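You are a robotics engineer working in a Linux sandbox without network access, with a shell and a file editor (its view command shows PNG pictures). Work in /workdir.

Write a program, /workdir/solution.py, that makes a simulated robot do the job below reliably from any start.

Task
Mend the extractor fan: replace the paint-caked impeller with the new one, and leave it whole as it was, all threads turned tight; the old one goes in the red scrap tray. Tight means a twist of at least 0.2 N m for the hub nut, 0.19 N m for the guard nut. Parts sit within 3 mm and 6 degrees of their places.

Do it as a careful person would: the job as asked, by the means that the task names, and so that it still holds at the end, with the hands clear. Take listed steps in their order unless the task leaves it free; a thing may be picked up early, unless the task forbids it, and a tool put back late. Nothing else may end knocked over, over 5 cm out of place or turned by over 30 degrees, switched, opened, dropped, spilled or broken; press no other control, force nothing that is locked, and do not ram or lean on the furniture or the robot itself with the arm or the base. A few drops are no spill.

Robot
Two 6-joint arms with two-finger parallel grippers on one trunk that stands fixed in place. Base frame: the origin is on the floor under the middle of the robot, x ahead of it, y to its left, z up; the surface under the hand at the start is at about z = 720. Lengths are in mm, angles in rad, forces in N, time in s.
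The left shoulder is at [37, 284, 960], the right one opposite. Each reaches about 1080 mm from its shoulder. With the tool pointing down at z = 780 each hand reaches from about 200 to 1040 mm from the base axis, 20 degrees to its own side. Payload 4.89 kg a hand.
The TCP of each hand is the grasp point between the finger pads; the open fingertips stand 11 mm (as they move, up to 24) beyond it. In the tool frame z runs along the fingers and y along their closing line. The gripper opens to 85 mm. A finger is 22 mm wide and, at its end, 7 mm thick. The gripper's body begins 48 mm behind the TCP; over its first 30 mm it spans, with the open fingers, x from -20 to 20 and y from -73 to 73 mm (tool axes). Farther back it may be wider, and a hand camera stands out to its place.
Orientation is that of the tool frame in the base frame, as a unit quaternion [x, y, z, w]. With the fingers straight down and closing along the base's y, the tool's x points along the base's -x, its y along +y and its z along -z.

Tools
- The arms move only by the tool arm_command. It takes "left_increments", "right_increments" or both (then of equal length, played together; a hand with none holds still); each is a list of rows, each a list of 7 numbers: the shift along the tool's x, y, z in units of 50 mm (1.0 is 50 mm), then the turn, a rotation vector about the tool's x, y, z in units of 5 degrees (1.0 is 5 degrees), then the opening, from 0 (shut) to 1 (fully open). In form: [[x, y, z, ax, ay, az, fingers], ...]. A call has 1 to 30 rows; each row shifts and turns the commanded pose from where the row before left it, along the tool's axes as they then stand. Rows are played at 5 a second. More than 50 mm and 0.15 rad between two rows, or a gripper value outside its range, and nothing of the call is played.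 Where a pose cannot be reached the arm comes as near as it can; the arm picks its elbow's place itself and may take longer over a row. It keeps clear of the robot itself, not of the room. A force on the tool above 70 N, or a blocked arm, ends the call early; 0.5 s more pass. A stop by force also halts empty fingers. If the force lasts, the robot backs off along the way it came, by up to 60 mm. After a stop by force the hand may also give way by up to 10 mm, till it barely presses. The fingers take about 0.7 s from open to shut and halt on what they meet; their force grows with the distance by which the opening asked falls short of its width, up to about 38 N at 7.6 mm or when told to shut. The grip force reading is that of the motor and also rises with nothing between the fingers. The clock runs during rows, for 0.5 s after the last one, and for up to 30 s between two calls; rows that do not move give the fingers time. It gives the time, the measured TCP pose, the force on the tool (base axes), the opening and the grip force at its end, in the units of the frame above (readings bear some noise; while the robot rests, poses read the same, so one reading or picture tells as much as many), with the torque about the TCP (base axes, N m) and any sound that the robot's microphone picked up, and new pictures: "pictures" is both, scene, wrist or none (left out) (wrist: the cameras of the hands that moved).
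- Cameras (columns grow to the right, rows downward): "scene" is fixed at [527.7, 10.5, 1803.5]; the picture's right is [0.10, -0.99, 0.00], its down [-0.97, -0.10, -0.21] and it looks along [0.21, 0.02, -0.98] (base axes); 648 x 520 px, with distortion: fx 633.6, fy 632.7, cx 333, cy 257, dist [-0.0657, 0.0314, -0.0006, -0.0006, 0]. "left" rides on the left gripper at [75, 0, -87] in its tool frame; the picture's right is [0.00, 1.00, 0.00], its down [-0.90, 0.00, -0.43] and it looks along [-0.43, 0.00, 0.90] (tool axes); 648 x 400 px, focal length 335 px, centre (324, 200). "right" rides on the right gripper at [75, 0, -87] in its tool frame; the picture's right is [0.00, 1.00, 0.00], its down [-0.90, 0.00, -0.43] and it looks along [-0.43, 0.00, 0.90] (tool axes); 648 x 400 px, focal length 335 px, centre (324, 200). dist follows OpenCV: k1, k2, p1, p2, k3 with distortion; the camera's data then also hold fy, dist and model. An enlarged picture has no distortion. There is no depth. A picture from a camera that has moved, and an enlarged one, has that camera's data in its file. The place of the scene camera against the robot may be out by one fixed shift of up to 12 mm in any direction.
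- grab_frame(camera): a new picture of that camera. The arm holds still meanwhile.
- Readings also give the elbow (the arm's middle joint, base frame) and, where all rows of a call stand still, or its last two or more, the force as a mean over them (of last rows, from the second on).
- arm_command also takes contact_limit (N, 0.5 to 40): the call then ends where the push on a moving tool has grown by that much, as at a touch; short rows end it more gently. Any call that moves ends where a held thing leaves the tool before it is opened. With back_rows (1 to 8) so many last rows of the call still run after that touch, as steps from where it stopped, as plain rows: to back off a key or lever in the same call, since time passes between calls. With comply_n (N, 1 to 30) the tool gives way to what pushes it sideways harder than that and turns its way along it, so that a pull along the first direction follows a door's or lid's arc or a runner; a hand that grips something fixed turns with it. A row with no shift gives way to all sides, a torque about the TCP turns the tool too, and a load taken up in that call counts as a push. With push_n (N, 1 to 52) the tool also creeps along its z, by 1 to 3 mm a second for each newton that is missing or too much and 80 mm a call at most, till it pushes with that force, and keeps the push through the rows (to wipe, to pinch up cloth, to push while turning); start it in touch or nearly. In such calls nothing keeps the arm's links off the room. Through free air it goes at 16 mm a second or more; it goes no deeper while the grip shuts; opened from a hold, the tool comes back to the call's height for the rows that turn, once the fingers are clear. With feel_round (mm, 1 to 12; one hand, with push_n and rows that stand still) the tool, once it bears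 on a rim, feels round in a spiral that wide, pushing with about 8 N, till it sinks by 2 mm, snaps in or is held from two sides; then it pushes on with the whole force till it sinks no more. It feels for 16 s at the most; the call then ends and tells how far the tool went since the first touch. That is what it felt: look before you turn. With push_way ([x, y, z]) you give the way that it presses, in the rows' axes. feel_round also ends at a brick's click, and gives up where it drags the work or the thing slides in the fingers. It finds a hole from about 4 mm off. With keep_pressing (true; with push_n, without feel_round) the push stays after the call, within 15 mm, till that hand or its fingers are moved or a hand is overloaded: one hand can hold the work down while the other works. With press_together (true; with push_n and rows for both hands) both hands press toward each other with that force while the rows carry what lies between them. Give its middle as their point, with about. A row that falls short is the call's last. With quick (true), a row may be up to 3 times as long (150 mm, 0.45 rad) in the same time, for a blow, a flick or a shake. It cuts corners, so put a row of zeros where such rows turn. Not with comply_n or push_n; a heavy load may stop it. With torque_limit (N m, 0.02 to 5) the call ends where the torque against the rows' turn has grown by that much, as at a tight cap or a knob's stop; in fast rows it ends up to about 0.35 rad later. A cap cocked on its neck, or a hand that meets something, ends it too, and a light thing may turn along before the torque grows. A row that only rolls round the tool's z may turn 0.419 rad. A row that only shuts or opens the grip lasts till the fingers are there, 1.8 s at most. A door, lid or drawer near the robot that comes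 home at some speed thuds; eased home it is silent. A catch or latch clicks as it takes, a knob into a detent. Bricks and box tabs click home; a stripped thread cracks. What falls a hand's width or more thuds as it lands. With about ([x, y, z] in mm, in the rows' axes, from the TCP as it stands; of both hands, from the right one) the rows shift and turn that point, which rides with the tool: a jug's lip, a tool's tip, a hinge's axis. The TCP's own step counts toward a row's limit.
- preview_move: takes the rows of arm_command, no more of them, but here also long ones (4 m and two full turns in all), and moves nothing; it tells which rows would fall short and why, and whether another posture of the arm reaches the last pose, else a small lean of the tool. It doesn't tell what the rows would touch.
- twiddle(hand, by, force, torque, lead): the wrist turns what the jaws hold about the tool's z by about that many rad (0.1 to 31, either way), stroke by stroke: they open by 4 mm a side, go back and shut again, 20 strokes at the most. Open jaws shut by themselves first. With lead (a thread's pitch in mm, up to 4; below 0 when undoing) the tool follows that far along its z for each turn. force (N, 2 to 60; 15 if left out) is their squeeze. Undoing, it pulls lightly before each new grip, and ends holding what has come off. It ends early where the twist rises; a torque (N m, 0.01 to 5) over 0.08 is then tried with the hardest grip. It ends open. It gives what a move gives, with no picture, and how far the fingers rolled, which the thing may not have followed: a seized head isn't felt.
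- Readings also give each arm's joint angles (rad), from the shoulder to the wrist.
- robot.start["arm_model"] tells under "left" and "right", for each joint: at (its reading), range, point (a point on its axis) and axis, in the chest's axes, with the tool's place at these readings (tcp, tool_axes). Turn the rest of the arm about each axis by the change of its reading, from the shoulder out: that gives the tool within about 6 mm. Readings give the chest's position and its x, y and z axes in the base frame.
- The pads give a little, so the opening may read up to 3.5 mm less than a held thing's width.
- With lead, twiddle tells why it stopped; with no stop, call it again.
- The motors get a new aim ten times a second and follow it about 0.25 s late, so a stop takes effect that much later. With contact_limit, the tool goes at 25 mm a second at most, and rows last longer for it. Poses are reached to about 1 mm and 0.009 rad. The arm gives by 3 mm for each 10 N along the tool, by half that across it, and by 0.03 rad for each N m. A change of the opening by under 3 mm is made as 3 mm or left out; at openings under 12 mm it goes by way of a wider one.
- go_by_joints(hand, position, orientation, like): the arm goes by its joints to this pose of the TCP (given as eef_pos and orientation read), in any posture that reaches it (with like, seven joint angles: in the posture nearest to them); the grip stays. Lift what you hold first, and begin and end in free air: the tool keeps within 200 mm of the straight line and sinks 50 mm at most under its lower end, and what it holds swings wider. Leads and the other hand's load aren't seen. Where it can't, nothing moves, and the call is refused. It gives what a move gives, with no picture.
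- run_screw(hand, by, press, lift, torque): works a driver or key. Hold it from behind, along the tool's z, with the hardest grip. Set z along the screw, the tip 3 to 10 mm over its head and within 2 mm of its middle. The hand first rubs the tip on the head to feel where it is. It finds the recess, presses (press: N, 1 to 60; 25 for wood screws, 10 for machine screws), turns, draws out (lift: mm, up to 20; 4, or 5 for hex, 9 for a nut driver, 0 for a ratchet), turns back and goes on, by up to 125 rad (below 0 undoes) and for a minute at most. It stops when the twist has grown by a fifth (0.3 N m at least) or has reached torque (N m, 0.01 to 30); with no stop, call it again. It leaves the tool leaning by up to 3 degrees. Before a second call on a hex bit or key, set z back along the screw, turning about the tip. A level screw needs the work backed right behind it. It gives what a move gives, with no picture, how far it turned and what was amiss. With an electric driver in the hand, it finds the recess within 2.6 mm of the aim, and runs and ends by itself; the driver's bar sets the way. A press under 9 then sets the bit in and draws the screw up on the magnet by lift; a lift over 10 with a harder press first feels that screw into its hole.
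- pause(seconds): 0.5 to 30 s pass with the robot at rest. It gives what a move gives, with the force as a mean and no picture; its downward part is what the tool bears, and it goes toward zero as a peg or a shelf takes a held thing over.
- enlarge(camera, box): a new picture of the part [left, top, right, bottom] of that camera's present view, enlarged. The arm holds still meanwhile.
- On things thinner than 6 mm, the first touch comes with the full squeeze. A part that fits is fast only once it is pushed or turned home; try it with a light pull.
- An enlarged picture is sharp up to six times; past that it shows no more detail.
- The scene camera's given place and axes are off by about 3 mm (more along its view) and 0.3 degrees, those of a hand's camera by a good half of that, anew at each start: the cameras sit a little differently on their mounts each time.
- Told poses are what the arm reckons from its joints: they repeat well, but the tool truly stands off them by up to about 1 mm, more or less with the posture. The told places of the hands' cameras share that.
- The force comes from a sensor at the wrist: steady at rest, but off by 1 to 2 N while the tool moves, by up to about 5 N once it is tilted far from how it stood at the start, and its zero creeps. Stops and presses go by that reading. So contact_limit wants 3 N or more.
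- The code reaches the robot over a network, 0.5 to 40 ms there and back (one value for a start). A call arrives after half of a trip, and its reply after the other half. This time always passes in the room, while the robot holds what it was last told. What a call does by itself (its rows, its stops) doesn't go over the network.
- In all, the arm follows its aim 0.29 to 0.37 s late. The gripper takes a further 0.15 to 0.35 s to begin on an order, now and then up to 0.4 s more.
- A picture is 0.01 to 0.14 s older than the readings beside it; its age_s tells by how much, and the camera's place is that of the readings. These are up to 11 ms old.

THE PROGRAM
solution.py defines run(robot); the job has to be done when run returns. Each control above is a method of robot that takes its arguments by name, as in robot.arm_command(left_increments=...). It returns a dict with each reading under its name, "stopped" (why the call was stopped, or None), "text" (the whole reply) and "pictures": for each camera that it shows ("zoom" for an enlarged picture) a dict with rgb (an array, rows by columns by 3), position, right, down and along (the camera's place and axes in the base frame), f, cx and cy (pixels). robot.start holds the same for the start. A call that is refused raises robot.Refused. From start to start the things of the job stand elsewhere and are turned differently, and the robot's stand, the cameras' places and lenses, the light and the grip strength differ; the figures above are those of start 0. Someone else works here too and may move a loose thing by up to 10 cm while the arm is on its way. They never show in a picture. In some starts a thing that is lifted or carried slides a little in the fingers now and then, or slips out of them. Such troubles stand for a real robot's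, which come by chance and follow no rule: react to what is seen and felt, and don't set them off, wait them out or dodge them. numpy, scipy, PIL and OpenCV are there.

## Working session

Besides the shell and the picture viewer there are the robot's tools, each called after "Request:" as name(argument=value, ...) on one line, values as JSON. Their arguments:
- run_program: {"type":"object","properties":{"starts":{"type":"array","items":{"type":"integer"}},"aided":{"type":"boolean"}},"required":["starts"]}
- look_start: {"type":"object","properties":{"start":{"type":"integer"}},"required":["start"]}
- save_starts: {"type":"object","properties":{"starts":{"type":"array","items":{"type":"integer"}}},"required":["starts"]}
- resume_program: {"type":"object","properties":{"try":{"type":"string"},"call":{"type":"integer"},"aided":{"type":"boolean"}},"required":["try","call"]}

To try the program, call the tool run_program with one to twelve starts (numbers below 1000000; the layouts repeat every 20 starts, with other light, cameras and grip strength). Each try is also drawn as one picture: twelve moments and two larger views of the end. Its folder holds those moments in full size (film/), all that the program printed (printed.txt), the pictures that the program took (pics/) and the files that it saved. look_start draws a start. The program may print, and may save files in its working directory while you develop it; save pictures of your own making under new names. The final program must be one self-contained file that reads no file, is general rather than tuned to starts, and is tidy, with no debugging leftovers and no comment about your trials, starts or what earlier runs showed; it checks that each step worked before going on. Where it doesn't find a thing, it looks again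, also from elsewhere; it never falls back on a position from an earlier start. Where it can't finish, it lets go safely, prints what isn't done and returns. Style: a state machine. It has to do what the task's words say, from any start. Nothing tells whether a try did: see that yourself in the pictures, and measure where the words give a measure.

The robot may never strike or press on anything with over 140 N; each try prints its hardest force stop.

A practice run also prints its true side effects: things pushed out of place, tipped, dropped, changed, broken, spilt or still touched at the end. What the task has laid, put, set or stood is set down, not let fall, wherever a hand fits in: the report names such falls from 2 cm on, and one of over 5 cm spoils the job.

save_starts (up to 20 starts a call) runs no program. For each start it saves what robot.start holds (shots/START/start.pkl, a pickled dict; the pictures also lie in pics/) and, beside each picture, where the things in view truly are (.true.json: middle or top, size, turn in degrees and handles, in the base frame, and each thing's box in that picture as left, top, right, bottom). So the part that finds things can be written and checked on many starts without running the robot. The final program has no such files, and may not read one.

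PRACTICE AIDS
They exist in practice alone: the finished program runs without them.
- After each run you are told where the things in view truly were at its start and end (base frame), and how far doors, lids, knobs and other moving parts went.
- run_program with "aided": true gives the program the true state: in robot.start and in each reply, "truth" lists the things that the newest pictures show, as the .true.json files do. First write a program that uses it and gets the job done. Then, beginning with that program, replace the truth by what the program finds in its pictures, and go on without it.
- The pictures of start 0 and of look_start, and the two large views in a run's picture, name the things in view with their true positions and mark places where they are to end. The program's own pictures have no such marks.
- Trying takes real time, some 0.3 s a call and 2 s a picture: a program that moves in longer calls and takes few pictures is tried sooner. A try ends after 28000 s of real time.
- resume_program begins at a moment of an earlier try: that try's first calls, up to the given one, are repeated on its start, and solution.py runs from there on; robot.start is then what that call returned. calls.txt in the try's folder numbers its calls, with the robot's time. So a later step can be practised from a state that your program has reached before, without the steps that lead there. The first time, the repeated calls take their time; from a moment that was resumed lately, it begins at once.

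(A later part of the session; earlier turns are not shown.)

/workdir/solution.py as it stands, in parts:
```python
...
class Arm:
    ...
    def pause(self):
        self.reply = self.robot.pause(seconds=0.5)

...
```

View /workdir/runs/019_start3/film.png

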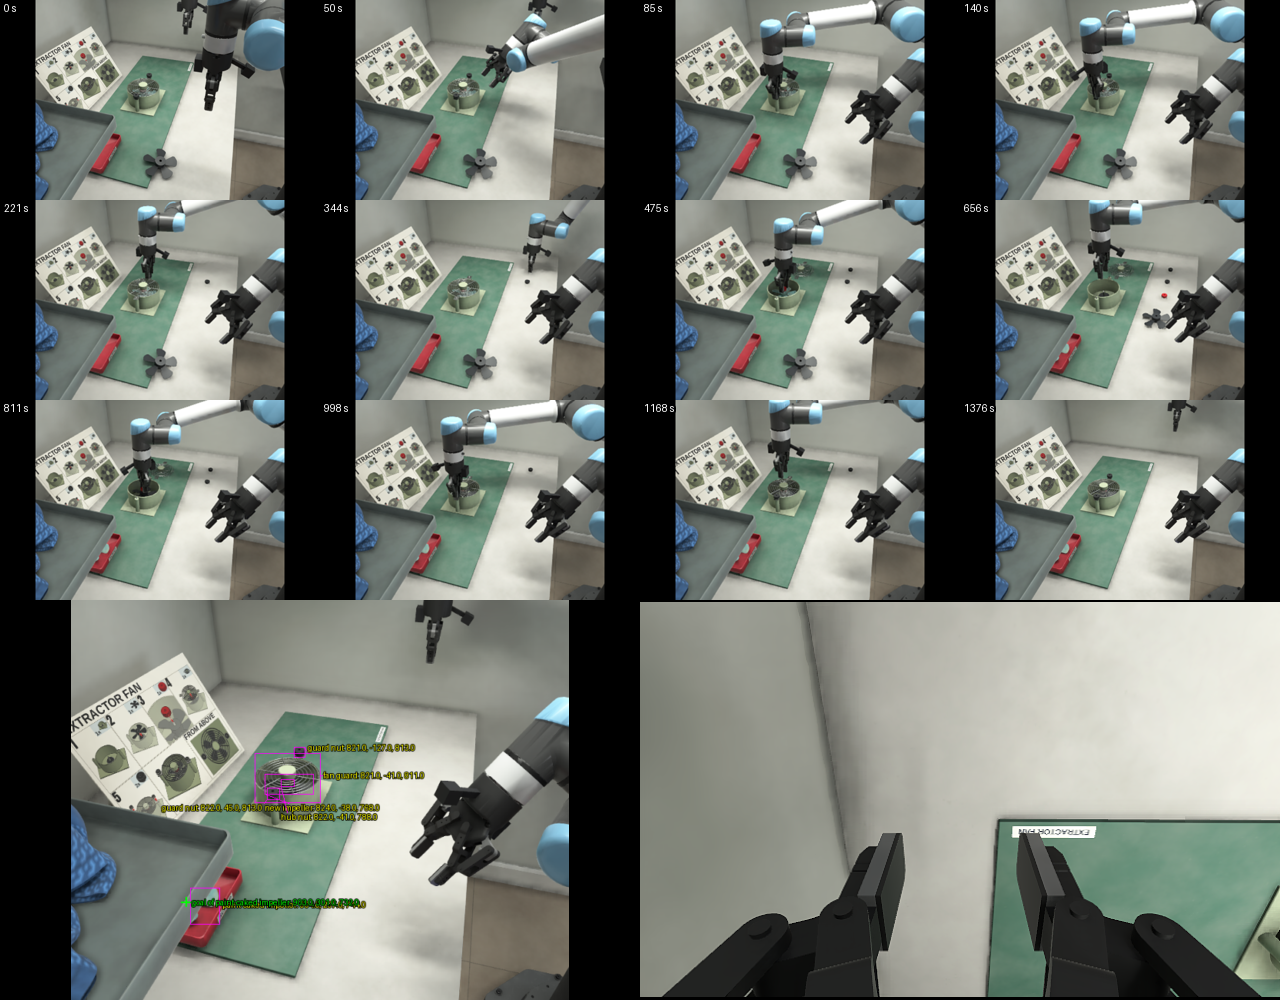

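```bash
cd /workdir && cat runs/019_start3/printed.txt; ls runs/019_start3/film runs/019_start3/pics | head -40; awk '/== STATE put on the guard call 613/,/== STATE tighten the first guard nut/' runs/019_start0/log.txt | cut -c1-190
```

```text
The fan is mended.
runs/019_start3/film:
00_0s.png
01_50s.png
02_85s.png
03_140s.png
04_221s.png
05_344s.png
06_475s.png
07_656s.png
08_811s.png
09_998s.png
10_1168s.png
11_1376s.png

runs/019_start3/pics:
000_left.json
000_left.png
000_right.json
000_right.png
000_scene.json
000_scene.png
005_right.json
005_right.png
016_right.json
016_right.png
021_right.json
021_right.png
026_right.json
026_right.png
030_right.json
030_right.png
038_left.json
038_left.png
042_left.json
042_left.png
046_left.json
046_left.png
051_right.json
051_right.png
056_zoom.json
== STATE put on the guard call 613 real 1038
  #614 r travel<visit_housing       t=875.6 n4 [828.2 -93.7 892.5] e [-0.1  0.6 -0.1] [-0.5  0.3 -0. ] F [0.2, -0.2, 0.5] Tz -0.01 gap 46.1 j6 14 
      fit follow_housing<visit_housing BASE_PLATE v [65] [827.91 -93.94 727.64   0.   -90.04] d [-0.42  0.39 -0.  ] stray 0.75 share 0.82
  #617 r open<measure               t=878.1 n1 [828.2 -93.7 892.3] e [ 0.   0.  -0.2] [ 0.  0. -0.] F [0.6, -0.4, 0.2] Tz -0.01 gap 59.9 j6 14 
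  #618 r travel<measure             t=881.3 n13 [ 826.2 -386.2  813.4] e [ 0.3 -0.8 -0.2] [ 0.1 -0.2  0.2] F [0.0, 0.2, 0.5] Tz 0.0 gap 59.9 j6 72 
  #621 r measure<pick               t=885.0 n10 [ 826.3 -384.7  812.6] e [ 0.4  0.7 -1. ] [-0.  -0.  -0.1] F [-0.2, -0.1, 0.2] Tz -0.01 gap 59.9 j6 -8 
      search GUARD v 66 near [ 826.2  -385.22  727.52] best [ 826.2  -385.22  727.52    0.    -89.71] [ 0.86 -1.   -1.   -1.  ] 0.0s
      search GUARD v 67 near [ 826.2  -385.22  727.52] best [ 826.2  -385.22  727.52    0.    -89.71] [ 0.85 -1.   -1.   -1.  ] 0.0s
      fit measure<pick GUARD v [66, 67] [ 826.37 -384.64  727.33    2.41  -89.81] d [ 0.17  0.58 -0.19] stray 1.42 share 0.75
  #624 r settle<pick                t=887.6 n4 [ 826.3 -383.5  773. ] e [-0.1  1.1 -0.8] [ 0.1 -0.2 -0.1] F [0.3, 0.0, 0.6] Tz 0.0 gap 59.9 j6 -7 
            T fan guard (772.0, -409.0, 737.0, -89.0, 0)
  #625 r settle<pick                t=888.6 n2 [ 826.6 -384.9  774.2] e [ 0.2 -0.3  0.4] [ 0.1  0.2 -0.1] F [0.1, -0.4, 0.4] Tz -0.01 gap 59.9 j6 -8 
  #626 r pick<put_on                t=890.0 n4 [ 826.4 -385.2  758.5] e [ 0.  -0.6  0.1] [ 0.1  0.3 -0.1] F [-0.2, -0.4, 0.5] Tz 0.01 gap 59.9 j6 -8 
      fit pick<put_on GUARD v [68] [ 826.41 -384.46  727.31    0.02  -90.66] d [ 0.04  0.18 -0.01] stray 1.52 share 0.27
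!! SETBACK put on the guard : Setback('the fingers did not get round the guard')
  #629 r open<release               t=892.5 n1 [ 826.4 -385.2  758.6] e [ 0.  -0.6  0.2] [ 0.1  0.2 -0.1] F [-0.1, -0.4, 0.6] Tz 0.0 gap 79.9 j6 -8 
  #630 r release<recover            t=893.4 n1 [ 826.3 -385.3  788.8] e [-0.1 -0.7  0.4] [ 0.1  0.2 -0.1] F [-0.1, -0.8, 0.0] Tz -0.03 gap 79.9 j6 -8 
== STATE put on the guard call 630 real 1049
  #631 r travel<visit_housing       t=896.8 n14 [829.4 -94.6 893.3] e [ 1.1 -0.3  0.7] [-0.1  0.1 -0.5] F [-0.1, -0.4, 0.4] Tz -0.01 gap 79.9 j6 14 
      fit follow_housing<visit_housing BASE_PLATE v [69] [828.13 -93.96 727.64   0.   -90.07] d [-0.2   0.38 -0.  ] stray 0.66 share 0.80
  #634 r open<measure               t=899.1 n1 [829.6 -94.7 892.5] e [ 0.2 -0.1 -0.8] [ 0.1 -0.  -0. ] F [0.3, -0.2, 0.5] Tz -0.01 gap 59.9 j6 14 
  #635 r travel<measure             t=902.3 n13 [ 827.9 -384.3  812.2] e [ 1.5  0.3 -1.2] [-0.1  0.1  0. ] F [0.1, 0.6, 0.0] Tz -0.02 gap 59.9 j6 72 
  #638 r measure<pick               t=906.0 n10 [ 827.1 -384.3  813.1] e [ 0.7  0.3 -0.3] [ 0.  -0.1  0.5] F [-0.1, 0.2, 0.2] Tz -0.01 gap 59.9 j6 -8 
      search GUARD v 70 near [ 826.37 -384.64  727.33] best [ 814.37 -378.64  727.33    0.    -92.58] [ 0.22 -1.   -1.   -1.  ] 0.0s
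      search GUARD v 71 near [ 826.37 -384.64  727.33] best [ 822.37 -392.64  727.33    0.    -53.81] [ 0.23 -1.   -1.   -1.  ] 0.0s
      fit measure<pick GUARD v [70, 71] [ 819.06 -387.4   722.27    2.45  -54.08] d [ 0.14 -0.02 -0.1 ] stray 1.33 share 0.31
  #641 r open<find                  t=908.4 n1 [ 827.1 -384.3  813. ] e [ 0.7  0.3 -0.4] [ 0.  -0.1  0.4] F [-0.4, 0.2, 0.3] Tz -0.01 gap 85.1 j6 -8 
  #642 r travel<find                t=910.8 n9 [ 733.2 -385.8  991.7] e [ 0.7 -1.2 -0.3] [-0.   0.   0.1] F [0.1, -0.4, 0.3] Tz -0.01 gap 85.1 j6 -9 
      search GUARD v 72 near [ 826.37 -384.64  723.64] best [ 774.37 -408.64  723.64    0.    -89.81] [0.71 0.37 0.36 0.35] 0.3s
      fit recognise<find GUARD v [72] [ 772.44 -409.84  728.25    3.21  -87.76] d [-1.93 -1.21  4.61] stray 11.42 share 0.80
  #645 r open<measure               t=913.5 n1 [ 733.1 -385.8  991.8] e [-0.1  0.   0.1] [0. 0. 0.] F [0.5, -0.1, 0.5] Tz -0.01 gap 59.9 j6 -9 
  #646 r travel<measure             t=916.6 n12 [ 774.1 -413.4  814.1] e [-0.2  0.9 -0.1] [ 0.2 -0.1  0.2] F [-0.1, -0.4, 0.1] Tz -0.02 gap 59.9 j6 66 
  #649 r measure<pick               t=920.2 n10 [ 774.2 -414.2  814. ] e [-0.1  0.1 -0.2] [-0.2  0.1  0.1] F [-0.5, -0.4, 0.2] Tz -0.02 gap 59.9 j6 -14 
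      search GUARD v 73 near [ 772.44 -409.84  728.25] best [ 772.44 -409.84  728.25    0.    -87.76] [ 0.67 -1.   -1.   -1.  ] 0.0s
      search GUARD v 74 near [ 772.44 -409.84  728.25] best [ 772.44 -407.84  728.25    0.    -87.76] [ 0.71 -1.   -1.   -1.  ] 0.0s
      fit measure<pick GUARD v [73, 74] [ 773.13 -408.94  727.47    0.64  -88.7 ] d [ 1.32 -0.57 -3.32] stray 4.28 share 0.79
  #652 r settle<pick                t=922.9 n4 [ 773.3 -409.7  774.2] e [ 0.2 -0.8  0.2] [-0.   0.1 -0. ] F [0.3, 0.0, 0.5] Tz -0.01 gap 59.9 j6 -11 
  #653 r settle<pick                t=923.9 n2 [ 773.2 -408.4  773.2] e [ 0.1  0.5 -0.8] [ 0.1  0.1 -0. ] F [0.0, 0.3, 0.5] Tz -0.01 gap 59.9 j6 -11 
  #654 r settle<pick                t=924.9 n2 [ 773.2 -409.   774.4] e [ 0.1 -0.1  0.4] [ 0.1  0.1 -0. ] F [0.4, 0.0, 0.6] Tz -0.01 gap 59.9 j6 -11 
  #655 r pick<put_on                t=926.4 n4 [ 773.4 -409.   758.8] e [ 0.3 -0.1  0.2] [ 0.1  0.1 -0. ] F [-0.3, 0.2, 0.8] Tz 0.0 gap 59.9 j6 -11 
      fit pick<put_on GUARD v [75] [ 772.98 -409.13  727.49    0.23  -88.58] d [-0.16 -0.19  0.03] stray 0.58 share 0.74
      feel pick<put_on [ 0.69 -0.01] rel [-0.11 -0.01]
  #661 r open<shut_on               t=932.5 n1 [ 773.3 -409.1  759. ] e [ 0.2 -0.2  0.4] [-0.   0.1 -0. ] F [0.0, -0.1, 0.8] Tz 0.01 gap 40.0 j6 -11 
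      fit pick<put_on GUARD v [76] [ 772.87 -408.69  727.45    0.05  -88.78] d [-0.26  0.25 -0.02] stray 0.49 share 0.82
  #664 r lift<bring_to_seat         t=934.8 n3 [ 772.8 -409.1  769.1] e [-0.3 -0.2 -0.1] [-0.   0.1 -0. ] F [-0.1, -0.1, -0.7] Tz -0.02 gap 40.0 j6 -11 
            T fan guard (772.0, -409.0, 747.0, -89.0, 0)
  #665 r travel<bring_to_seat       t=938.6 n16 [828.6 -94.5 861.8] e [-0.2  0.3 -0.4] [-0.1 -0.1  0.3] F [-0.2, -0.6, -0.5] Tz -0.01 gap 40.0 j6 14 
            T fan guard (827.0, -94.0, 840.0, -90.0, 0)
      fit follow_housing<bring_to_seat BASE_PLATE v [77] [828.22 -93.69 727.64   0.   -90.11] d [-0.11  0.65 -0.  ] stray 0.93 share 0.91
      fit bring_to_seat<put_on GUARD v [78] [828.77 -94.12 830.46   0.44 -89.75] d [0.57 0.22 0.11] stray 0.68 share 0.83
  #670 r settle<line_up             t=941.8 n2 [828.3 -94.7 846.9] e [-0.4 -0.6  0.7] [-0.1 -0.1 -0.2] F [0.0, -0.1, -0.1] Tz -0.01 gap 40.0 j6 14 
            T fan guard (827.0, -95.0, 825.0, -90.0, 0)
  #671 r settle<line_up             t=942.9 n2 [828.4 -93.8 846.1] e [-0.3  0.3 -0.1] [-0.1 -0.1 -0.2] F [0.3, -0.1, -0.4] Tz -0.01 gap 40.0 j6 14 
            T fan guard (827.0, -94.0, 824.0, -90.0, 0)
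  #672 r settle<line_up             t=943.9 n2 [829.  -93.9 845.5] e [ 0.3  0.2 -0.7] [ 0.3 -0.1 -0.2] F [0.0, 0.0, 0.2] Tz -0.01 gap 40.0 j6 14 
            T fan guard (828.0, -93.0, 824.0, -90.0, 0)
  #673 r settle<line_up             t=944.9 n2 [828.3 -94.8 846.3] e [-0.4 -0.7  0.1] [-0.2  0.5  0.4] F [0.1, -0.1, -0.4] Tz -0.01 gap 40.0 j6 14 
            T fan guard (827.0, -95.0, 824.0, -90.0, 0)
  #674 r lower<put_on               t=947.5 n13 [828.8 -94.3 833.1] e [ 0.5  0.5 11.9] [ 0.2 -0.1 -0.1] F [-0.3, -0.6, 1.5] Tz -0.02 gap 40.0 j6 14 stopped in row 10 (right hand): the force 
            T fan guard (827.0, -94.0, 811.0, -90.0, 0)
  #675 r open<release               t=948.7 n1 [828.8 -94.4 833.1] e [ 0.  -0.1  0. ] [0. 0. 0.] F [0.0, -0.5, 0.6] Tz -0.01 gap 59.6 j6 14 
  #676 r release<put_on             t=949.5 n1 [828.6 -94.4 862.2] e [-0.4 -0.1 -0.9] [-0. -0.  0.] F [0.5, -0.7, 0.0] Tz -0.02 gap 59.6 j6 14 
  #677 r travel<measure             t=952.8 n13 [828.7 -93.9 887. ] e [ 0.2 -0.1 -0.6] [0.  0.1 0. ] F [0.4, 0.3, 0.2] Tz -0.01 gap 59.6 j6 94 
  #680 r measure<check_seated       t=956.4 n10 [828.6 -93.8 887.9] e [ 0.1 -0.   0.3] [-0.2 -0.2 -0.2] F [-0.1, 0.4, 0.2] Tz -0.01 gap 59.6 j6 14 
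      search GUARD v 79 near [828.15 -93.88 801.55] best [830.15 -93.88 801.55   0.   -89.81] [ 0.58 -1.   -1.   -1.  ] 0.0s
      search GUARD v 80 near [828.15 -93.88 801.55] best [830.15 -93.88 801.55   0.   -89.81] [ 0.64 -1.   -1.   -1.  ] 0.0s
      fit measure<check_seated GUARD v [79, 80] [828.46 -93.47 801.57   1.75 -89.89] d [-1.69  0.41  0.03] stray 2.01 share 0.73
== STATE tighten the first guard nut call 682 real 1089
```

```bash
cd /workdir && mkdir -p exp && cat > exp/e1.py <<'EOF'
import numpy as np
from scipy.spatial.transform import Rotation as R
np.set_printoptions(suppress=True, precision=2, linewidth=200)
def run(robot):
    def show(tag, r):
        q = R.from_quat(r['right_orientation']).as_matrix()
        t = [o['centre'] for o in r.get('truth') or [] if o['name'] in ('fan housing', 'guard nut')]
        print(tag, 't=%.1f' % r['clock'], r['right_eef_pos'], 'zaxis', np.degrees(q[:2, 2]), 'F', r['right_contact_force'], 'T', r['right_wrist_torque'], 'gap', r['right_finger_gap'],
              'j6 %.0f' % np.degrees(r['right_joint angles'][-1]), (r['stopped'] or '')[:60], t)
        return r
    def cmd(tag, rows, **o): return show(tag, robot.arm_command(right_increments=rows, pictures='none', **o))
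    def roll(a, g, **o):
        n = int(abs(a) / 23) + 1
        return cmd('roll %d %s' % (a, o), [[0, 0, 0, 0, 0, a / n / 5, g]] * n, **o)
    G = 39 / 85
    show('start', robot.start)
    cmd('shut comply', [[0] * 6 + [0]] * 6, comply_n=1)
    cmd('open', [[0] * 6 + [G]])
    roll(90, G)
    cmd('shut comply', [[0] * 6 + [0]] * 6, comply_n=1)
    for k in range(3): roll(-88, 0)
    cmd('open', [[0] * 6 + [G]])
    roll(315, G)
    cmd('shut', [[0] * 6 + [0]])
    for k in range(4): roll(-78, 0)
    cmd('open', [[0] * 6 + [G]])
    roll(315, G)
    cmd('shut', [[0] * 6 + [0]])
    for k in range(4):
        try: roll(-78, 0, comply_n=1)
        except robot.Refused as e: print(e); break
    cmd('open', [[0] * 6 + [G]])
    roll(315, G)
    cmd('shut', [[0] * 6 + [0]])
    roll(-315, 0, comply_n=1.5)
    cmd('open', [[0] * 6 + [G]])
EOF
cp exp/e1.py solution.py; sed -n 50,58p runs/019_start0/calls.txt | cut -c1-150
```

```text
50 73.5 s arm_command
51 74.5 s arm_command
52 75.5 s arm_command
53 77.2 s arm_command
54 78.2 s pause
55 78.2 s enlarge
56 79.2 s pause
57 80.3 s pause
58 81.3 s pause
```

Request:
resume_program(try="019_start0", call=53, aided=true)

```text
start 0: the program ran to its end; ended at 124 s after 26 calls; force stops 0; side effects: none; picture: runs/020_start0/film.png
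truly, at the start (base frame, mm): new impeller middle [703.0, 179.0, 740.0], turned 105.0 degrees; fan guard middle [825.0, -95.0, 811.0], turned -90.0 degrees; hub nut middle [825.0, -95.0, 788.0], turned -90.0 degrees; guard nut middle [825.0, -9.0, 813.0], turned -90.0 degrees; guard nut middle [825.0, -181.0, 813.0], turned -90.0 degrees; paint-caked impeller middle [825.0, -98.0, 768.0], turned -90.0 degrees; fan scrap top [903.0, 251.0, 732.0], turned -90.0 degrees; fan housing middle [825.0, -95.0, 770.0], turned -90.0 degrees; red scrap tray middle [903.0, 251.0, 743.0], turned -90.0 degrees; extractor fan board middle [825.0, -95.0, 724.0], turned -90.0 degrees
truly, at the end (base frame, mm): new impeller middle [703.0, 179.0, 740.0], turned 105.0 degrees; fan guard middle [825.0, -95.0, 811.0], turned -90.0 degrees; hub nut middle [825.0, -95.0, 788.0], turned -90.0 degrees; guard nut middle [825.0, -9.0, 816.0], turned 33.0 degrees; paint-caked impeller middle [825.0, -98.0, 768.0], turned -90.0 degrees; fan scrap top [903.0, 251.0, 732.0], turned -90.0 degrees; fan housing middle [825.0, -95.0, 770.0], turned -90.0 degrees; extractor fan board middle [825.0, -95.0, 724.0], turned -90.0 degrees; red scrap tray middle [903.0, 251.0, 743.0], turned -90.0 degrees; leaflet middle [1137.0, -191.0, 853.0], turned -82.0 degrees
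 -95.0, 770.0]]
roll -78 {} t=100.3 [824.9, -8.9, 835.9] zaxis [-0.25 -0.21] F [-4.4, -0.3, 3.0] T [0.01, 0.01, -0.04] gap 25.9 j6 -152  [[825.0, -9.0, 815.0], [825.0, -181.0, 813.0], [825.0, -95.0, 770.0]]
open t=101.9 [824.9, -8.9, 835.9] zaxis [-0.24 -0.1 ] F [0.2, -0.2, 0.8] T [0.03, 0.02, -0.01] gap 38.9 j6 -152  [[825.0, -9.0, 815.0], [825.0, -181.0, 813.0], [825.0, -95.0, 770.0]]
roll 315 {} t=105.4 [825.2, -9.0, 835.4] zaxis [-0.25  0.04] F [-0.2, -0.1, 0.3] T [0.02, -0.03, 0.0] gap 38.9 j6 163  [[825.0, -9.0, 815.0], [825.0, -181.0, 813.0], [825.0, -95.0, 770.0]]
shut t=106.8 [825.2, -9.0, 835.6] zaxis [-0.25  0.04] F [-0.4, 0.5, 0.1] T [-0.04, -0.04, -0.01] gap 25.9 j6 163  [[825.0, -9.0, 815.0], [825.0, -181.0, 813.0], [825.0, -95.0, 770.0]]
roll -78 {'comply_n': 1} t=108.2 [825.2, -8.9, 835.8] zaxis [-0.03 -0.25] F [-0.5, 0.1, 3.0] T [-0.03, 0.0, -0.03] gap 25.9 j6 85  [[825.0, -9.0, 815.0], [825.0, -181.0, 813.0], [825.0, -95.0, 770.0]]
roll -78 {'comply_n': 1} t=109.6 [825.3, -8.9, 836.0] zaxis [-0.2  -0.25] F [0.2, 0.8, 0.5] T [-0.02, 0.02, 0.0] gap 25.9 j6 7  [[825.0, -9.0, 815.0], [825.0, -181.0, 813.0], [825.0, -95.0, 770.0]]
roll -78 {'comply_n': 1} t=111.1 [825.1, -8.9, 836.2] zaxis [ 0.24 -0.08] F [0.3, -0.2, 2.7] T [0.05, 0.05, -0.04] gap 25.9 j6 -70  [[825.0, -9.0, 815.0], [825.0, -181.0, 813.0], [825.0, -95.0, 770.0]]
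roll -78 {'comply_n': 1} t=112.6 [825.0, -9.0, 836.4] zaxis [0.35 0.08] F [-0.2, 0.2, 0.6] T [-0.01, -0.08, -0.03] gap 25.9 j6 -149  [[825.0, -9.0, 815.0], [825.0, -181.0, 813.0], [825.0, -95.0, 770.0]]
open t=113.8 [825.0, -9.0, 836.4] zaxis [0.35 0.08] F [0.0, -0.3, 0.4] T [0.06, 0.01, -0.01] gap 38.9 j6 -149  [[825.0, -9.0, 815.0], [825.0, -181.0, 813.0], [825.0, -95.0, 770.0]]
roll 315 {} t=117.2 [825.6, -9.1, 835.8] zaxis [0.19 0.17] F [-0.2, -0.2, 0.2] T [0.04, -0.04, -0.01] gap 38.9 j6 167  [[825.0, -9.0, 815.0], [825.0, -181.0, 813.0], [825.0, -95.0, 770.0]]
shut t=118.7 [825.2, -8.9, 835.9] zaxis [0.11 0.03] F [-0.3, 1.1, 1.0] T [0.0, 0.03, -0.02] gap 25.9 j6 167  [[825.0, -9.0, 815.0], [825.0, -181.0, 813.0], [825.0, -95.0, 770.0]]
roll -315 {'comply_n': 1.5} t=122.5 [825.4, -9.1, 836.5] zaxis [0.01 0.11] F [-0.3, -0.1, 3.2] T [0.01, -0.02, -0.03] gap 25.9 j6 -149  [[825.0, -9.0, 816.0], [825.0, -181.0, 813.0], [825.0, -95.0, 770.0]]
open t=123.9 [825.3, -9.2, 835.7] zaxis [0.01 0.11] F [0.0, 0.1, 0.5] T [0.0, -0.02, 0.0] gap 38.9 j6 -149  [[825.0, -9.0, 816.0], [825.0, -181.0, 813.0], [825.0, -95.0, 770.0]]
```

```bash
cd /workdir && cut -c1-170 runs/020_start0/printed.txt
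```

```text
start t=77.2 [826.1, -8.4, 834.0] zaxis [ 0.11 -0.23] F [0.3, 0.3, 0.9] T [-0.02, 0.05, 0.01] gap 46.4 j6 19  [[825.0, -9.0, 813.0], [825.0, -181.0, 813.0], [825.0, -95.0
shut comply t=79.4 [826.2, -9.0, 834.3] zaxis [ 0.11 -0.46] F [0.3, -0.5, 0.4] T [0.04, 0.04, 0.0] gap 25.9 j6 19  [[825.0, -9.0, 813.0], [825.0, -181.0, 813.0], [825.0, 
open t=80.6 [826.2, -9.1, 834.4] zaxis [ 0.11 -0.23] F [0.2, -0.2, 0.7] T [0.05, 0.04, 0.0] gap 38.9 j6 19  [[825.0, -9.0, 813.0], [825.0, -181.0, 813.0], [825.0, -95.0, 
roll 90 {} t=82.0 [826.2, -9.2, 834.2] zaxis [-0.32 -0.16] F [0.0, 0.1, 0.7] T [0.0, -0.01, 0.0] gap 38.9 j6 109  [[825.0, -9.0, 813.0], [825.0, -181.0, 813.0], [825.0, -
shut comply t=84.2 [825.5, -9.1, 834.4] zaxis [-0.41 -0.08] F [0.1, 0.2, 0.3] T [0.0, 0.05, -0.01] gap 25.9 j6 109  [[825.0, -9.0, 813.0], [825.0, -181.0, 813.0], [825.0,
roll -88 {} t=85.7 [825.4, -8.9, 834.6] zaxis [-0.12 -0.34] F [0.4, 0.4, -0.2] T [-0.05, 0.13, -0.02] gap 25.9 j6 22  [[825.0, -9.0, 813.0], [825.0, -181.0, 813.0], [825.
roll -88 {} t=87.1 [825.3, -8.9, 834.8] zaxis [-0.01 -0.32] F [-1.7, -1.1, 0.2] T [0.1, -0.26, -0.02] gap 25.9 j6 -67  [[825.0, -9.0, 813.0], [825.0, -181.0, 813.0], [825
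roll -88 {} t=88.5 [825.1, -9.0, 835.3] zaxis [-0.13 -0.22] F [-0.4, -0.3, -0.1] T [0.03, 0.01, -0.01] gap 25.9 j6 -155  [[825.0, -9.0, 814.0], [825.0, -181.0, 813.0], [8
open t=89.8 [825.1, -9.0, 835.3] zaxis [-0.13 -0.22] F [0.1, -0.5, 0.4] T [0.08, 0.01, 0.0] gap 38.9 j6 -155  [[825.0, -9.0, 814.0], [825.0, -181.0, 813.0], [825.0, -95.0
roll 315 {} t=93.2 [825.0, -9.3, 835.0] zaxis [-0.39 -0.26] F [-0.1, 0.2, 0.6] T [-0.02, -0.02, 0.01] gap 38.9 j6 160  [[825.0, -9.0, 814.0], [825.0, -181.0, 813.0], [825
shut t=94.4 [825.0, -9.2, 835.1] zaxis [-0.39 -0.26] F [-0.2, 0.2, 0.7] T [0.0, 0.01, -0.02] gap 25.9 j6 160  [[825.0, -9.0, 814.0], [825.0, -181.0, 813.0], [825.0, -95.0
roll -78 {} t=95.8 [825.3, -9.3, 835.3] zaxis [ 0.08 -0.31] F [0.5, -0.3, 0.5] T [0.1, 0.01, 0.0] gap 25.9 j6 82  [[825.0, -9.0, 814.0], [825.0, -181.0, 813.0], [825.0, -
roll -78 {} t=97.2 [825.5, -8.9, 835.5] zaxis [-0.07 -0.36] F [0.2, 1.2, 0.7] T [-0.02, 0.09, 0.0] gap 25.9 j6 4  [[825.0, -9.0, 814.0], [825.0, -181.0, 813.0], [825.0, -
roll -78 {} t=98.7 [825.1, -8.6, 835.7] zaxis [ 0.01 -0.32] F [-2.3, 2.5, 0.3] T [0.05, -0.3, -0.03] gap 25.9 j6 -74  [[825.0, -9.0, 814.0], [825.0, -181.0, 813.0], [825.
roll -78 {} t=100.3 [824.9, -8.9, 835.9] zaxis [-0.25 -0.21] F [-4.4, -0.3, 3.0] T [0.01, 0.01, -0.04] gap 25.9 j6 -152  [[825.0, -9.0, 815.0], [825.0, -181.0, 813.0], [8
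open t=101.9 [824.9, -8.9, 835.9] zaxis [-0.24 -0.1 ] F [0.2, -0.2, 0.8] T [0.03, 0.02, -0.01] gap 38.9 j6 -152  [[825.0, -9.0, 815.0], [825.0, -181.0, 813.0], [825.0, -9
roll 315 {} t=105.4 [825.2, -9.0, 835.4] zaxis [-0.25  0.04] F [-0.2, -0.1, 0.3] T [0.02, -0.03, 0.0] gap 38.9 j6 163  [[825.0, -9.0, 815.0], [825.0, -181.0, 813.0], [825
shut t=106.8 [825.2, -9.0, 835.6] zaxis [-0.25  0.04] F [-0.4, 0.5, 0.1] T [-0.04, -0.04, -0.01] gap 25.9 j6 163  [[825.0, -9.0, 815.0], [825.0, -181.0, 813.0], [825.0, -
roll -78 {'comply_n': 1} t=108.2 [825.2, -8.9, 835.8] zaxis [-0.03 -0.25] F [-0.5, 0.1, 3.0] T [-0.03, 0.0, -0.03] gap 25.9 j6 85  [[825.0, -9.0, 815.0], [825.0, -181.0, 
roll -78 {'comply_n': 1} t=109.6 [825.3, -8.9, 836.0] zaxis [-0.2  -0.25] F [0.2, 0.8, 0.5] T [-0.02, 0.02, 0.0] gap 25.9 j6 7  [[825.0, -9.0, 815.0], [825.0, -181.0, 813
roll -78 {'comply_n': 1} t=111.1 [825.1, -8.9, 836.2] zaxis [ 0.24 -0.08] F [0.3, -0.2, 2.7] T [0.05, 0.05, -0.04] gap 25.9 j6 -70  [[825.0, -9.0, 815.0], [825.0, -181.0,
roll -78 {'comply_n': 1} t=112.6 [825.0, -9.0, 836.4] zaxis [0.35 0.08] F [-0.2, 0.2, 0.6] T [-0.01, -0.08, -0.03] gap 25.9 j6 -149  [[825.0, -9.0, 815.0], [825.0, -181.0
open t=113.8 [825.0, -9.0, 836.4] zaxis [0.35 0.08] F [0.0, -0.3, 0.4] T [0.06, 0.01, -0.01] gap 38.9 j6 -149  [[825.0, -9.0, 815.0], [825.0, -181.0, 813.0], [825.0, -95.
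roll 315 {} t=117.2 [825.6, -9.1, 835.8] zaxis [0.19 0.17] F [-0.2, -0.2, 0.2] T [0.04, -0.04, -0.01] gap 38.9 j6 167  [[825.0, -9.0, 815.0], [825.0, -181.0, 813.0], [825
shut t=118.7 [825.2, -8.9, 835.9] zaxis [0.11 0.03] F [-0.3, 1.1, 1.0] T [0.0, 0.03, -0.02] gap 25.9 j6 167  [[825.0, -9.0, 815.0], [825.0, -181.0, 813.0], [825.0, -95.0,
roll -315 {'comply_n': 1.5} t=122.5 [825.4, -9.1, 836.5] zaxis [0.01 0.11] F [-0.3, -0.1, 3.2] T [0.01, -0.02, -0.03] gap 25.9 j6 -149  [[825.0, -9.0, 816.0], [825.0, -18
open t=123.9 [825.3, -9.2, 835.7] zaxis [0.01 0.11] F [0.0, 0.1, 0.5] T [0.0, -0.02, 0.0] gap 38.9 j6 -149  [[825.0, -9.0, 816.0], [825.0, -181.0, 813.0], [825.0, -95.0, 
```

```bash
cd /workdir && for s in 0 3; do awk '/== STATE put on the new impeller/,/== STATE tighten the hub nut/' runs/019_start$s/log.txt | cut -c1-190; done
```

```text
== STATE put on the new impeller call 437 real 782
  #438 l travel<go_home             t=640.5 n13 [479.8 240.3 899.7] e [-0.2  0.3 -0.3] [ 0. -0.  0.] F [1.2, -0.3, -2.1] Tz 0.12 gap 55.3 j6 -129 
  #439 r travel<visit_housing       t=645.0 n19 [828.1 -94.2 892. ] e [-0.2  0.1 -0.6] [ 0.1  0.  -0.2] F [0.5, 0.0, 0.4] Tz -0.01 gap 58.0 j6 14 
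      fit follow_housing<visit_housing BASE_PLATE v [47] [828.3  -94.4  727.64   0.   -89.87] d [-0.03 -0.06 -0.  ] stray 0.24 share 0.81
  #442 r travel<measure             t=649.3 n13 [566.  -35.6 812.5] e [ 0.5 -0.9  0.5] [ 0.  -0.2 -0.1] F [0.2, -0.1, 0.5] Tz 0.0 gap 58.0 j6 -55 
  #445 r measure<pick               t=652.9 n10 [565.5 -35.2 812. ] e [-0.  -0.5 -0. ] [-0.3  0.1  0.3] F [-0.2, 0.0, 0.6] Tz -0.01 gap 58.0 j6 25 
      search IMPELLER v 48 near [565.65 -34.64 719.73] best [565.65 -34.64 719.73   0.    32.67] [ 0.8 -1.  -1.  -1. ] 0.0s
      search IMPELLER v 49 near [565.65 -34.64 719.73] best [565.65 -34.64 719.73   0.    32.67] [ 0.85 -1.   -1.   -1.  ] 0.0s
      fit measure<pick IMPELLER v [48, 49] [566.17 -34.25 719.39   0.14  32.61] d [ 0.53  0.4  -0.34] stray 0.82 share 0.91
  #448 r settle<pick                t=655.5 n4 [565.  -34.8 772. ] e [-1.2 -0.6 -0.2] [-0.2  0.1  0.5] F [-0.1, 0.1, 0.5] Tz 0.0 gap 58.0 j6 25 
  #449 r settle<pick                t=656.5 n2 [566.8 -34.4 772.5] e [ 0.6 -0.2  0.3] [-0.2  0.  -0.1] F [0.2, 0.5, 0.9] Tz 0.0 gap 58.0 j6 25 
  #450 r settle<pick                t=657.6 n2 [565.9 -33.7 772. ] e [-0.3  0.5 -0.2] [ 0.3  0.1 -0.1] F [0.2, -0.2, 1.2] Tz -0.02 gap 58.0 j6 25 
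  #451 r settle<pick                t=658.6 n2 [566.1 -34.6 772.3] e [-0.1 -0.4  0.1] [-0.2  0.  -0.1] F [0.4, -0.1, 0.6] Tz 0.0 gap 58.0 j6 25 
  #452 r pick<put_on                t=660.0 n4 [566.3 -34.6 756.6] e [ 0.1 -0.4 -0.1] [-0.2  0.  -0.1] F [-0.6, 0.7, 0.8] Tz -0.01 gap 58.0 j6 25 
      fit pick<put_on IMPELLER v [50] [566.2  -34.32 719.6    0.11  32.54] d [ 0.03 -0.07  0.22] stray 0.37 share 0.84
      feel pick<put_on [ 0.85 -0.01] rel [0.08 0.  ]
  #458 r open<shut_on               t=666.2 n1 [566.4 -34.6 756.7] e [ 0.2 -0.4  0. ] [-0.2  0.  -0.1] F [0.2, 0.4, 0.5] Tz 0.0 gap 36.7 j6 25 
      fit pick<put_on IMPELLER v [51] [566.2  -34.19 719.57   0.1   32.71] d [0.03 0.06 0.18] stray 0.32 share 0.89
  #461 r lift<bring_to_seat         t=668.6 n4 [566.2 -34.5 774.8] e [ 0.  -0.3  0. ] [-0.2  0.  -0.1] F [0.1, 0.0, -0.4] Tz -0.02 gap 36.7 j6 25 
            T new impeller (564.0, -31.0, 750.0, 105.0, 0)
  #462 r travel<bring_to_seat       t=672.1 n14 [828.2 -95.4 867.8] e [-0.2 -0.5  0. ] [-0.2  0.  -0.1] F [-0.4, 0.2, -0.7] Tz -0.01 gap 36.7 j6 14 
            T new impeller (826.0, -92.0, 843.0, 105.0, 0)
      fit follow_housing<bring_to_seat BASE_PLATE v [52] [827.98 -94.21 727.64   0.   -89.95] d [-0.35  0.13 -0.  ] stray 0.39 share 0.81
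      fit bring_to_seat<put_on IMPELLER v [53] [827.98 -94.71 831.     0.09  32.8 ] d [-0.02  0.08  0.13] stray 0.21 share 0.89
  #467 r settle<line_up             t=675.6 n4 [829.2 -94.8 828.5] e [0.6 0.  0.7] [0.3 0.1 0. ] F [0.0, 0.7, 0.8] Tz -0.01 gap 36.7 j6 -8 
            T new impeller (826.0, -92.0, 804.0, 126.0, 1)
  #468 r settle<line_up             t=676.7 n2 [828.2 -94.2 827.4] e [-0.4  0.6 -0.4] [-0.2  0.1  0. ] F [0.0, 0.9, 0.4] Tz -0.02 gap 36.7 j6 -7 
            T new impeller (825.0, -92.0, 803.0, 126.0, 0)
  #469 r settle<line_up             t=677.7 n2 [828.4 -95.3 827.8] e [-0.2 -0.5  0. ] [-0.1  0.1  0. ] F [-0.5, 0.2, -0.1] Tz -0.01 gap 36.7 j6 -8 
            T new impeller (825.0, -93.0, 803.0, 126.0, 0)
  #470 r settle<line_up             t=678.7 n2 [829.  -94.9 827.5] e [ 0.4 -0.1 -0.3] [ 0.4 -0.4  0. ] F [0.3, 0.5, -0.5] Tz -0.01 gap 36.7 j6 -8 
            T new impeller (826.0, -92.0, 803.0, 126.0, 1)
  #471 r lower<put_on               t=680.9 n24 [829.5 -94.9 815.6] e [ 0.5  0.  34.8] [-0. -0.  0.] F [-0.5, 0.5, 1.4] Tz 0.0 gap 36.7 j6 -8 stopped in row 9 (right hand): the force on the 
            T new impeller (826.0, -92.0, 791.0, 126.0, 1)
  #472 r lower<put_on               t=682.3 n18 [829.5 -94.9 815.6] e [-0.   0.  34.8] [-0. -0.  0.] F [0.2, 0.4, 1.0] Tz -0.01 gap 36.7 j6 -8 stopped in row 4 (right hand): the force on the
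  #473 r settle<line_up             t=683.5 n3 [829.7 -95.  828. ] e [-0.1 -0.2  0.2] [-0.1  0.1  0. ] F [-0.2, 0.9, 0.1] Tz -0.01 gap 36.7 j6 -8 
            T new impeller (826.0, -93.0, 803.0, 126.0, 0)
  #474 r lower<put_on               t=685.7 n24 [829.5 -95.1 815.5] e [-0.3 -0.3 35. ] [-0.1  0.1  0. ] F [0.1, 0.6, 1.3] Tz -0.01 gap 36.7 j6 -8 stopped in row 8 (right hand): the force on 
            T new impeller (826.0, -93.0, 791.0, 126.0, 0)
  #475 r lower<put_on               t=687.1 n18 [829.5 -95.1 815.5] e [-0.   0.  34.7] [-0. -0.  0.] F [0.4, 0.9, 1.7] Tz 0.0 gap 36.7 j6 -8 stopped in row 4 (right hand): the force on the t
  #476 r settle<line_up             t=688.3 n3 [827.5 -94.4 827.8] e [0.1 0.4 0. ] [-0.1  0.1  0. ] F [0.0, 0.2, 0.3] Tz 0.0 gap 36.7 j6 -7 
            T new impeller (824.0, -92.0, 803.0, 126.0, 0)
  #477 r settle<line_up             t=689.3 n2 [827.4 -94.4 828. ] e [-0.   0.4  0.2] [-0.1  0.1  0. ] F [-0.2, 0.2, 0.1] Tz 0.0 gap 36.7 j6 -7 
  #478 r settle<line_up             t=690.3 n2 [827.4 -95.4 827.5] e [-0.  -0.6 -0.3] [ 0.3 -0.4  0. ] F [0.0, 0.5, 0.3] Tz 0.0 gap 36.7 j6 -8 
            T new impeller (824.0, -93.0, 803.0, 126.0, 1)
  #479 r settle<line_up             t=691.4 n2 [827.5 -94.4 828.2] e [0.1 0.4 0.4] [-0.1  0.1  0. ] F [-0.1, 0.4, 0.6] Tz 0.01 gap 36.7 j6 -7 
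            T new impeller (824.0, -92.0, 803.0, 126.0, 0)
  #480 r lower<put_on               t=696.0 n24 [827.7 -94.1 792.7] e [ 0.2  0.3 11.9] [-0. -0.  0.] F [0.4, 1.1, 1.6] Tz 0.0 gap 36.7 j6 -7 stopped in row 20 (right hand): the force on the 
            T new impeller (824.0, -92.0, 768.0, 126.0, 0)
  #481 r open<release               t=697.6 n1 [827.7 -94.2 792.7] e [ 0.  -0.1  0. ] [0. 0. 0.] F [0.3, 0.3, 1.6] Tz 0.0 gap 56.3 j6 -7 
  #482 r release<put_on             t=698.4 n1 [827.5 -94.6 821.9] e [-0.2 -0.6 -0.8] [-0.  0.  0.] F [0.6, 0.5, 0.4] Tz 0.0 gap 56.3 j6 -7 
  #483 r open<measure               t=699.2 n1 [827.2 -94.3 822.6] e [-0.5 -0.3 -0.1] [-0.  0.  0.] F [0.0, 0.5, 0.7] Tz 0.0 gap 56.3 j6 -7 
  #484 r travel<measure             t=701.9 n10 [827.4 -94.1 855.7] e [-0.2 -0.1  0.1] [-0.1  0.2 -0.1] F [0.1, 0.8, 0.1] Tz 0.0 gap 56.3 j6 -66 
  #487 r measure<check_seated       t=705.6 n10 [827.2 -94.3 855.5] e [-0.4 -0.3 -0.1] [ 0.1 -0.1 -0. ] F [0.5, 1.2, 0.3] Tz 0.0 gap 56.3 j6 14 
      search IMPELLER v 54 near [827.34 -93.71 755.57] best [827.34 -93.71 755.57   0.    54.02] [ 0.67 -1.   -1.   -1.  ] 0.0s
      search IMPELLER v 55 near [827.34 -93.71 755.57] best [827.34 -93.71 755.57   0.    54.02] [ 0.63 -1.   -1.   -1.  ] 0.0s
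      fit measure<check_seated IMPELLER v [54, 55] [827.75 -94.14 755.49   0.29  54.45] d [ 0.4  -0.44 -0.08] stray 1.12 share 0.83
== STATE tighten the hub nut call 489 real 871
== STATE put on the new impeller call 432 real 797
  #433 l travel<go_home             t=651.1 n12 [480.1 239.2 901. ] e [ 0.1 -0.8  1. ] [ 0.1  0.  -0.1] F [1.6, 0.1, 0.4] Tz 0.14 gap 55.2 j6 -129 
  #434 r travel<visit_housing       t=656.0 n21 [820.3 -42.  890.8] e [-1.9  1.2 -1.2] [-0.2 -0.1 -0. ] F [0.1, -0.1, -0.3] Tz -0.01 gap 57.6 j6 17 
      fit follow_housing<visit_housing BASE_PLATE v [47] [822.42 -43.21 727.02   0.   -89.96] d [ 0.25 -0.   -0.  ] stray 0.35 share 0.87
  #437 r travel<measure             t=660.3 n13 [563.9  14.6 814.4] e [ 0.3 -0.8  2. ] [0.  0.3 0. ] F [0.7, -0.2, -0.5] Tz -0.01 gap 57.6 j6 -51 
  #440 r measure<pick               t=664.3 n11 [563.5  15.8 811.5] e [-0.1  0.4 -0.9] [ 0.4 -0.1  0.2] F [-0.2, -0.2, 0.1] Tz -0.01 gap 57.6 j6 29 
      search IMPELLER v 48 near [563.37  15.12 720.1 ] best [563.37  15.12 720.1    0.   -14.44] [ 0.76 -1.   -1.   -1.  ] 0.0s
      search IMPELLER v 49 near [563.37  15.12 720.1 ] best [563.37  17.12 720.1    0.   -14.44] [ 0.82 -1.   -1.   -1.  ] 0.0s
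      fit measure<pick IMPELLER v [48, 49] [563.78  16.16 718.76   0.33 -12.99] d [-0.23 -0.58  1.07] stray 2.51 share 0.92
  #443 r settle<pick                t=667.0 n4 [563.5  16.5 770.9] e [-0.3  0.3 -0.7] [0.2 0.1 0.3] F [0.1, -0.1, 0.2] Tz 0.0 gap 57.6 j6 29 
  #444 r settle<pick                t=668.0 n2 [563.9  16.6 772.1] e [0.1 0.4 0.5] [ 0.2  0.1 -0.2] F [0.1, -0.3, 0.0] Tz -0.01 gap 57.6 j6 29 
  #445 r settle<pick                t=669.1 n2 [564.2  15.8 771.7] e [ 0.4 -0.4  0.1] [-0.3 -0.1 -0.2] F [0.1, 0.3, -0.3] Tz 0.0 gap 57.6 j6 30 
  #446 r settle<pick                t=670.2 n2 [563.9  16.3 771. ] e [ 0.1  0.1 -0.6] [0.2 0.1 0.3] F [0.0, 0.3, 0.1] Tz 0.0 gap 57.6 j6 29 
  #447 r pick<put_on                t=671.6 n4 [563.9  15.8 756. ] e [ 0.1 -0.4 -0.1] [-0.1 -0.3 -0.1] F [0.3, -0.3, 0.4] Tz 0.01 gap 57.6 j6 30 
      fit pick<put_on IMPELLER v [50] [563.76  15.95 718.92   0.15 -13.07] d [-0.02 -0.21  0.15] stray 0.42 share 0.89
      feel pick<put_on [0.22 0.  ] rel [0.01 0.  ]
  #453 r open<shut_on               t=677.7 n1 [563.9  15.8 756.2] e [ 0.1 -0.4  0.1] [-0.1 -0.3 -0.1] F [0.4, -0.1, 0.4] Tz 0.0 gap 36.8 j6 29 
      fit pick<put_on IMPELLER v [51] [563.74  16.73 718.96   0.09 -12.67] d [-0.04  0.57  0.2 ] stray 0.92 share 0.87
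  #456 r lift<bring_to_seat         t=680.3 n4 [563.7  15.9 774. ] e [-0.1 -0.3 -0.2] [-0.1 -0.3 -0.1] F [-0.1, -0.3, -1.1] Tz -0.02 gap 36.8 j6 30 
            T new impeller (566.0, 19.0, 750.0, 59.0, 0)
  #457 r travel<bring_to_seat       t=683.8 n14 [821.9 -44.7 868.5] e [-0.7 -0.5  1.2] [-0.1 -0.3 -0.1] F [-0.4, 0.1, -0.5] Tz -0.01 gap 36.8 j6 17 
            T new impeller (825.0, -41.0, 844.0, 59.0, 0)
      fit follow_housing<bring_to_seat BASE_PLATE v [52] [822.52 -42.69 727.02   0.   -89.9 ] d [ 0.35  0.51 -0.  ] stray 0.65 share 0.81
      fit bring_to_seat<put_on IMPELLER v [53] [821.58 -44.03 831.41   0.13 -12.59] d [-0.05 -0.46  0.15] stray 0.57 share 0.91
  #462 r settle<line_up             t=687.5 n4 [822.5 -43.4 827.2] e [ 0.   0.9 -0. ] [-0.2 -0.2  0.3] F [0.1, -0.4, 0.0] Tz 0.0 gap 36.8 j6 23 
            T new impeller (825.0, -40.0, 803.0, 54.0, 0)
  #463 r settle<line_up             t=688.5 n2 [822.1 -44.2 827.8] e [-0.4  0.1  0.6] [ 0.1  0.3 -0.3] F [0.1, 0.0, -0.5] Tz -0.01 gap 36.8 j6 23 
            T new impeller (825.0, -41.0, 804.0, 54.0, 1)
  #464 r settle<line_up             t=689.6 n2 [822.4 -44.6 827.1] e [-0.1 -0.3 -0.1] [ 0.3 -0.1 -0.3] F [0.6, 0.1, -0.4] Tz 0.0 gap 36.8 j6 23 
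            T new impeller (825.0, -41.0, 803.0, 54.0, 0)
  #465 r settle<line_up             t=690.7 n2 [822.3 -44.7 827.1] e [-0.2 -0.4 -0.1] [-0.2 -0.3  0.3] F [-0.2, 0.0, -0.4] Tz -0.01 gap 36.8 j6 22 
  #466 r lower<put_on               t=695.3 n24 [822.4 -44.7 792.3] e [ 0.1  0.  12. ] [ 0.1 -0.   0. ] F [0.2, 0.2, 0.5] Tz 0.0 gap 36.8 j6 22 stopped in row 20 (right hand): the force on t
            T new impeller (825.0, -41.0, 768.0, 54.0, 0)
  #467 r open<release               t=696.8 n1 [822.5 -44.7 792.3] e [0.1 0.  0. ] [-0.2  0.6 -0. ] F [-0.1, 0.0, 0.1] Tz 0.0 gap 56.8 j6 22 
            T new impeller (825.0, -41.0, 768.0, 55.0, 0)
  #468 r release<put_on             t=697.6 n1 [822.7 -44.6 822.1] e [ 0.5  0.  -0.2] [-0.2  0.4 -0.1] F [0.2, 0.0, -0.3] Tz -0.03 gap 56.4 j6 22 
  #469 r open<measure               t=698.5 n1 [822.9 -44.5 822.1] e [ 0.7  0.1 -0.2] [-0.2  0.4 -0.1] F [0.2, -0.3, -0.6] Tz -0.02 gap 56.4 j6 22 
  #470 r travel<measure             t=701.8 n13 [822.8 -43.8 854.8] e [ 0.6  0.1 -0.2] [-0.   0.5  0.2] F [0.3, 0.2, -0.2] Tz -0.02 gap 56.4 j6 -63 
  #473 r measure<check_seated       t=705.7 n11 [822.6 -43.6 854.7] e [ 0.4  0.3 -0.3] [-0.1  0.1 -0.3] F [0.3, 0.0, -0.3] Tz -0.01 gap 56.8 j6 18 
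      search IMPELLER v 54 near [822.32 -43.75 755.07] best [822.32 -43.75 755.07   0.   -17.71] [ 0.65 -1.   -1.   -1.  ] 0.0s
      search IMPELLER v 55 near [822.32 -43.75 755.07] best [822.32 -43.75 755.07   0.   -17.71] [ 0.66 -1.   -1.   -1.  ] 0.0s
      fit measure<check_seated IMPELLER v [54, 55] [822.25 -43.81 754.68   0.15 -17.38] d [-0.07 -0.06 -0.39] stray 0.65 share 0.82
== STATE tighten the hub nut call 475 real 871
```

```bash
cd /workdir && cat > exp/e2.py <<'EOF'
import numpy as np
from scipy.spatial.transform import Rotation as R
np.set_printoptions(suppress=True, precision=2, linewidth=200)
def run(robot):
    S = {}
    def show(tag, r):
        S['r'] = r
        q = R.from_quat(r['right_orientation']).as_matrix()
        t = [(o['centre'][2], o.get('yaw')) for o in r.get('truth') or [] if o['name'] in ('hub nut',)]
        print(tag, 't=%.1f' % r['clock'], r['right_eef_pos'], np.degrees(q[:2, 2]), 'F', r['right_contact_force'], 'Tz', r['right_wrist_torque'][2], 'gap', r['right_finger_gap'],
              'j6 %.0f' % np.degrees(r['right_joint angles'][-1]), (r['stopped'] or '')[:40], t)
        return r
    def cmd(tag, rows, **o):
        try: return show(tag + str(list(o)), robot.arm_command(right_increments=rows, pictures='none', **o))
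        except robot.Refused as e: print('REFUSED', tag, e)
    def roll(a, g, dz=0, **o):
        n = int(abs(a) / 23) + 1
        z = np.diff(np.linspace(0, dz, n + 1).round(1))
        return cmd('roll %d' % a, [[0, 0, float(d) / 50, 0, 0, a / n / 5, g] for d in z], **o)
    j6 = lambda: np.degrees(S['r']['right_joint angles'][-1])
    G = 39 / 85
    show('start', robot.start)
    if not roll(315, 0, .9, push_n=5, comply_n=1): roll(315, 0, .9, push_n=5)
    for k in range(2): cmd('pull', [[0, 0, -1 / 50, 0, 0, 0, 0]] * 8, contact_limit=4)
    def regrip():
        z = S['r']['right_eef_pos'][2]
        cmd('open', [[0] * 6 + [G]])
        roll(45 * np.trunc(1.02 * (-157.5 - j6()) / 45), G, S['r']['right_eef_pos'][2] - z)
        cmd('shut', [[0] * 6 + [0]], comply_n=1)
    for k in range(9):
        regrip()
        r = roll(315, 0, .9, comply_n=1, torque_limit=.12) or roll(315, 0, .9, torque_limit=.12)
        if r['stopped']: break
    regrip()
    T = [0, 0]
    while len(T) < 20 and np.mean(T[-3:]) < .3:
        T.append(roll(4, 0)['right_wrist_torque'][2])
    cmd('open', [[0] * 6 + [G]])
    show('pause', robot.pause(seconds=10))
    cmd('shut', [[0] * 6 + [0]], comply_n=1)
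    for k in range(12): roll(-3, 0)
EOF
cp exp/e2.py solution.py
```

```text
(no output)
```

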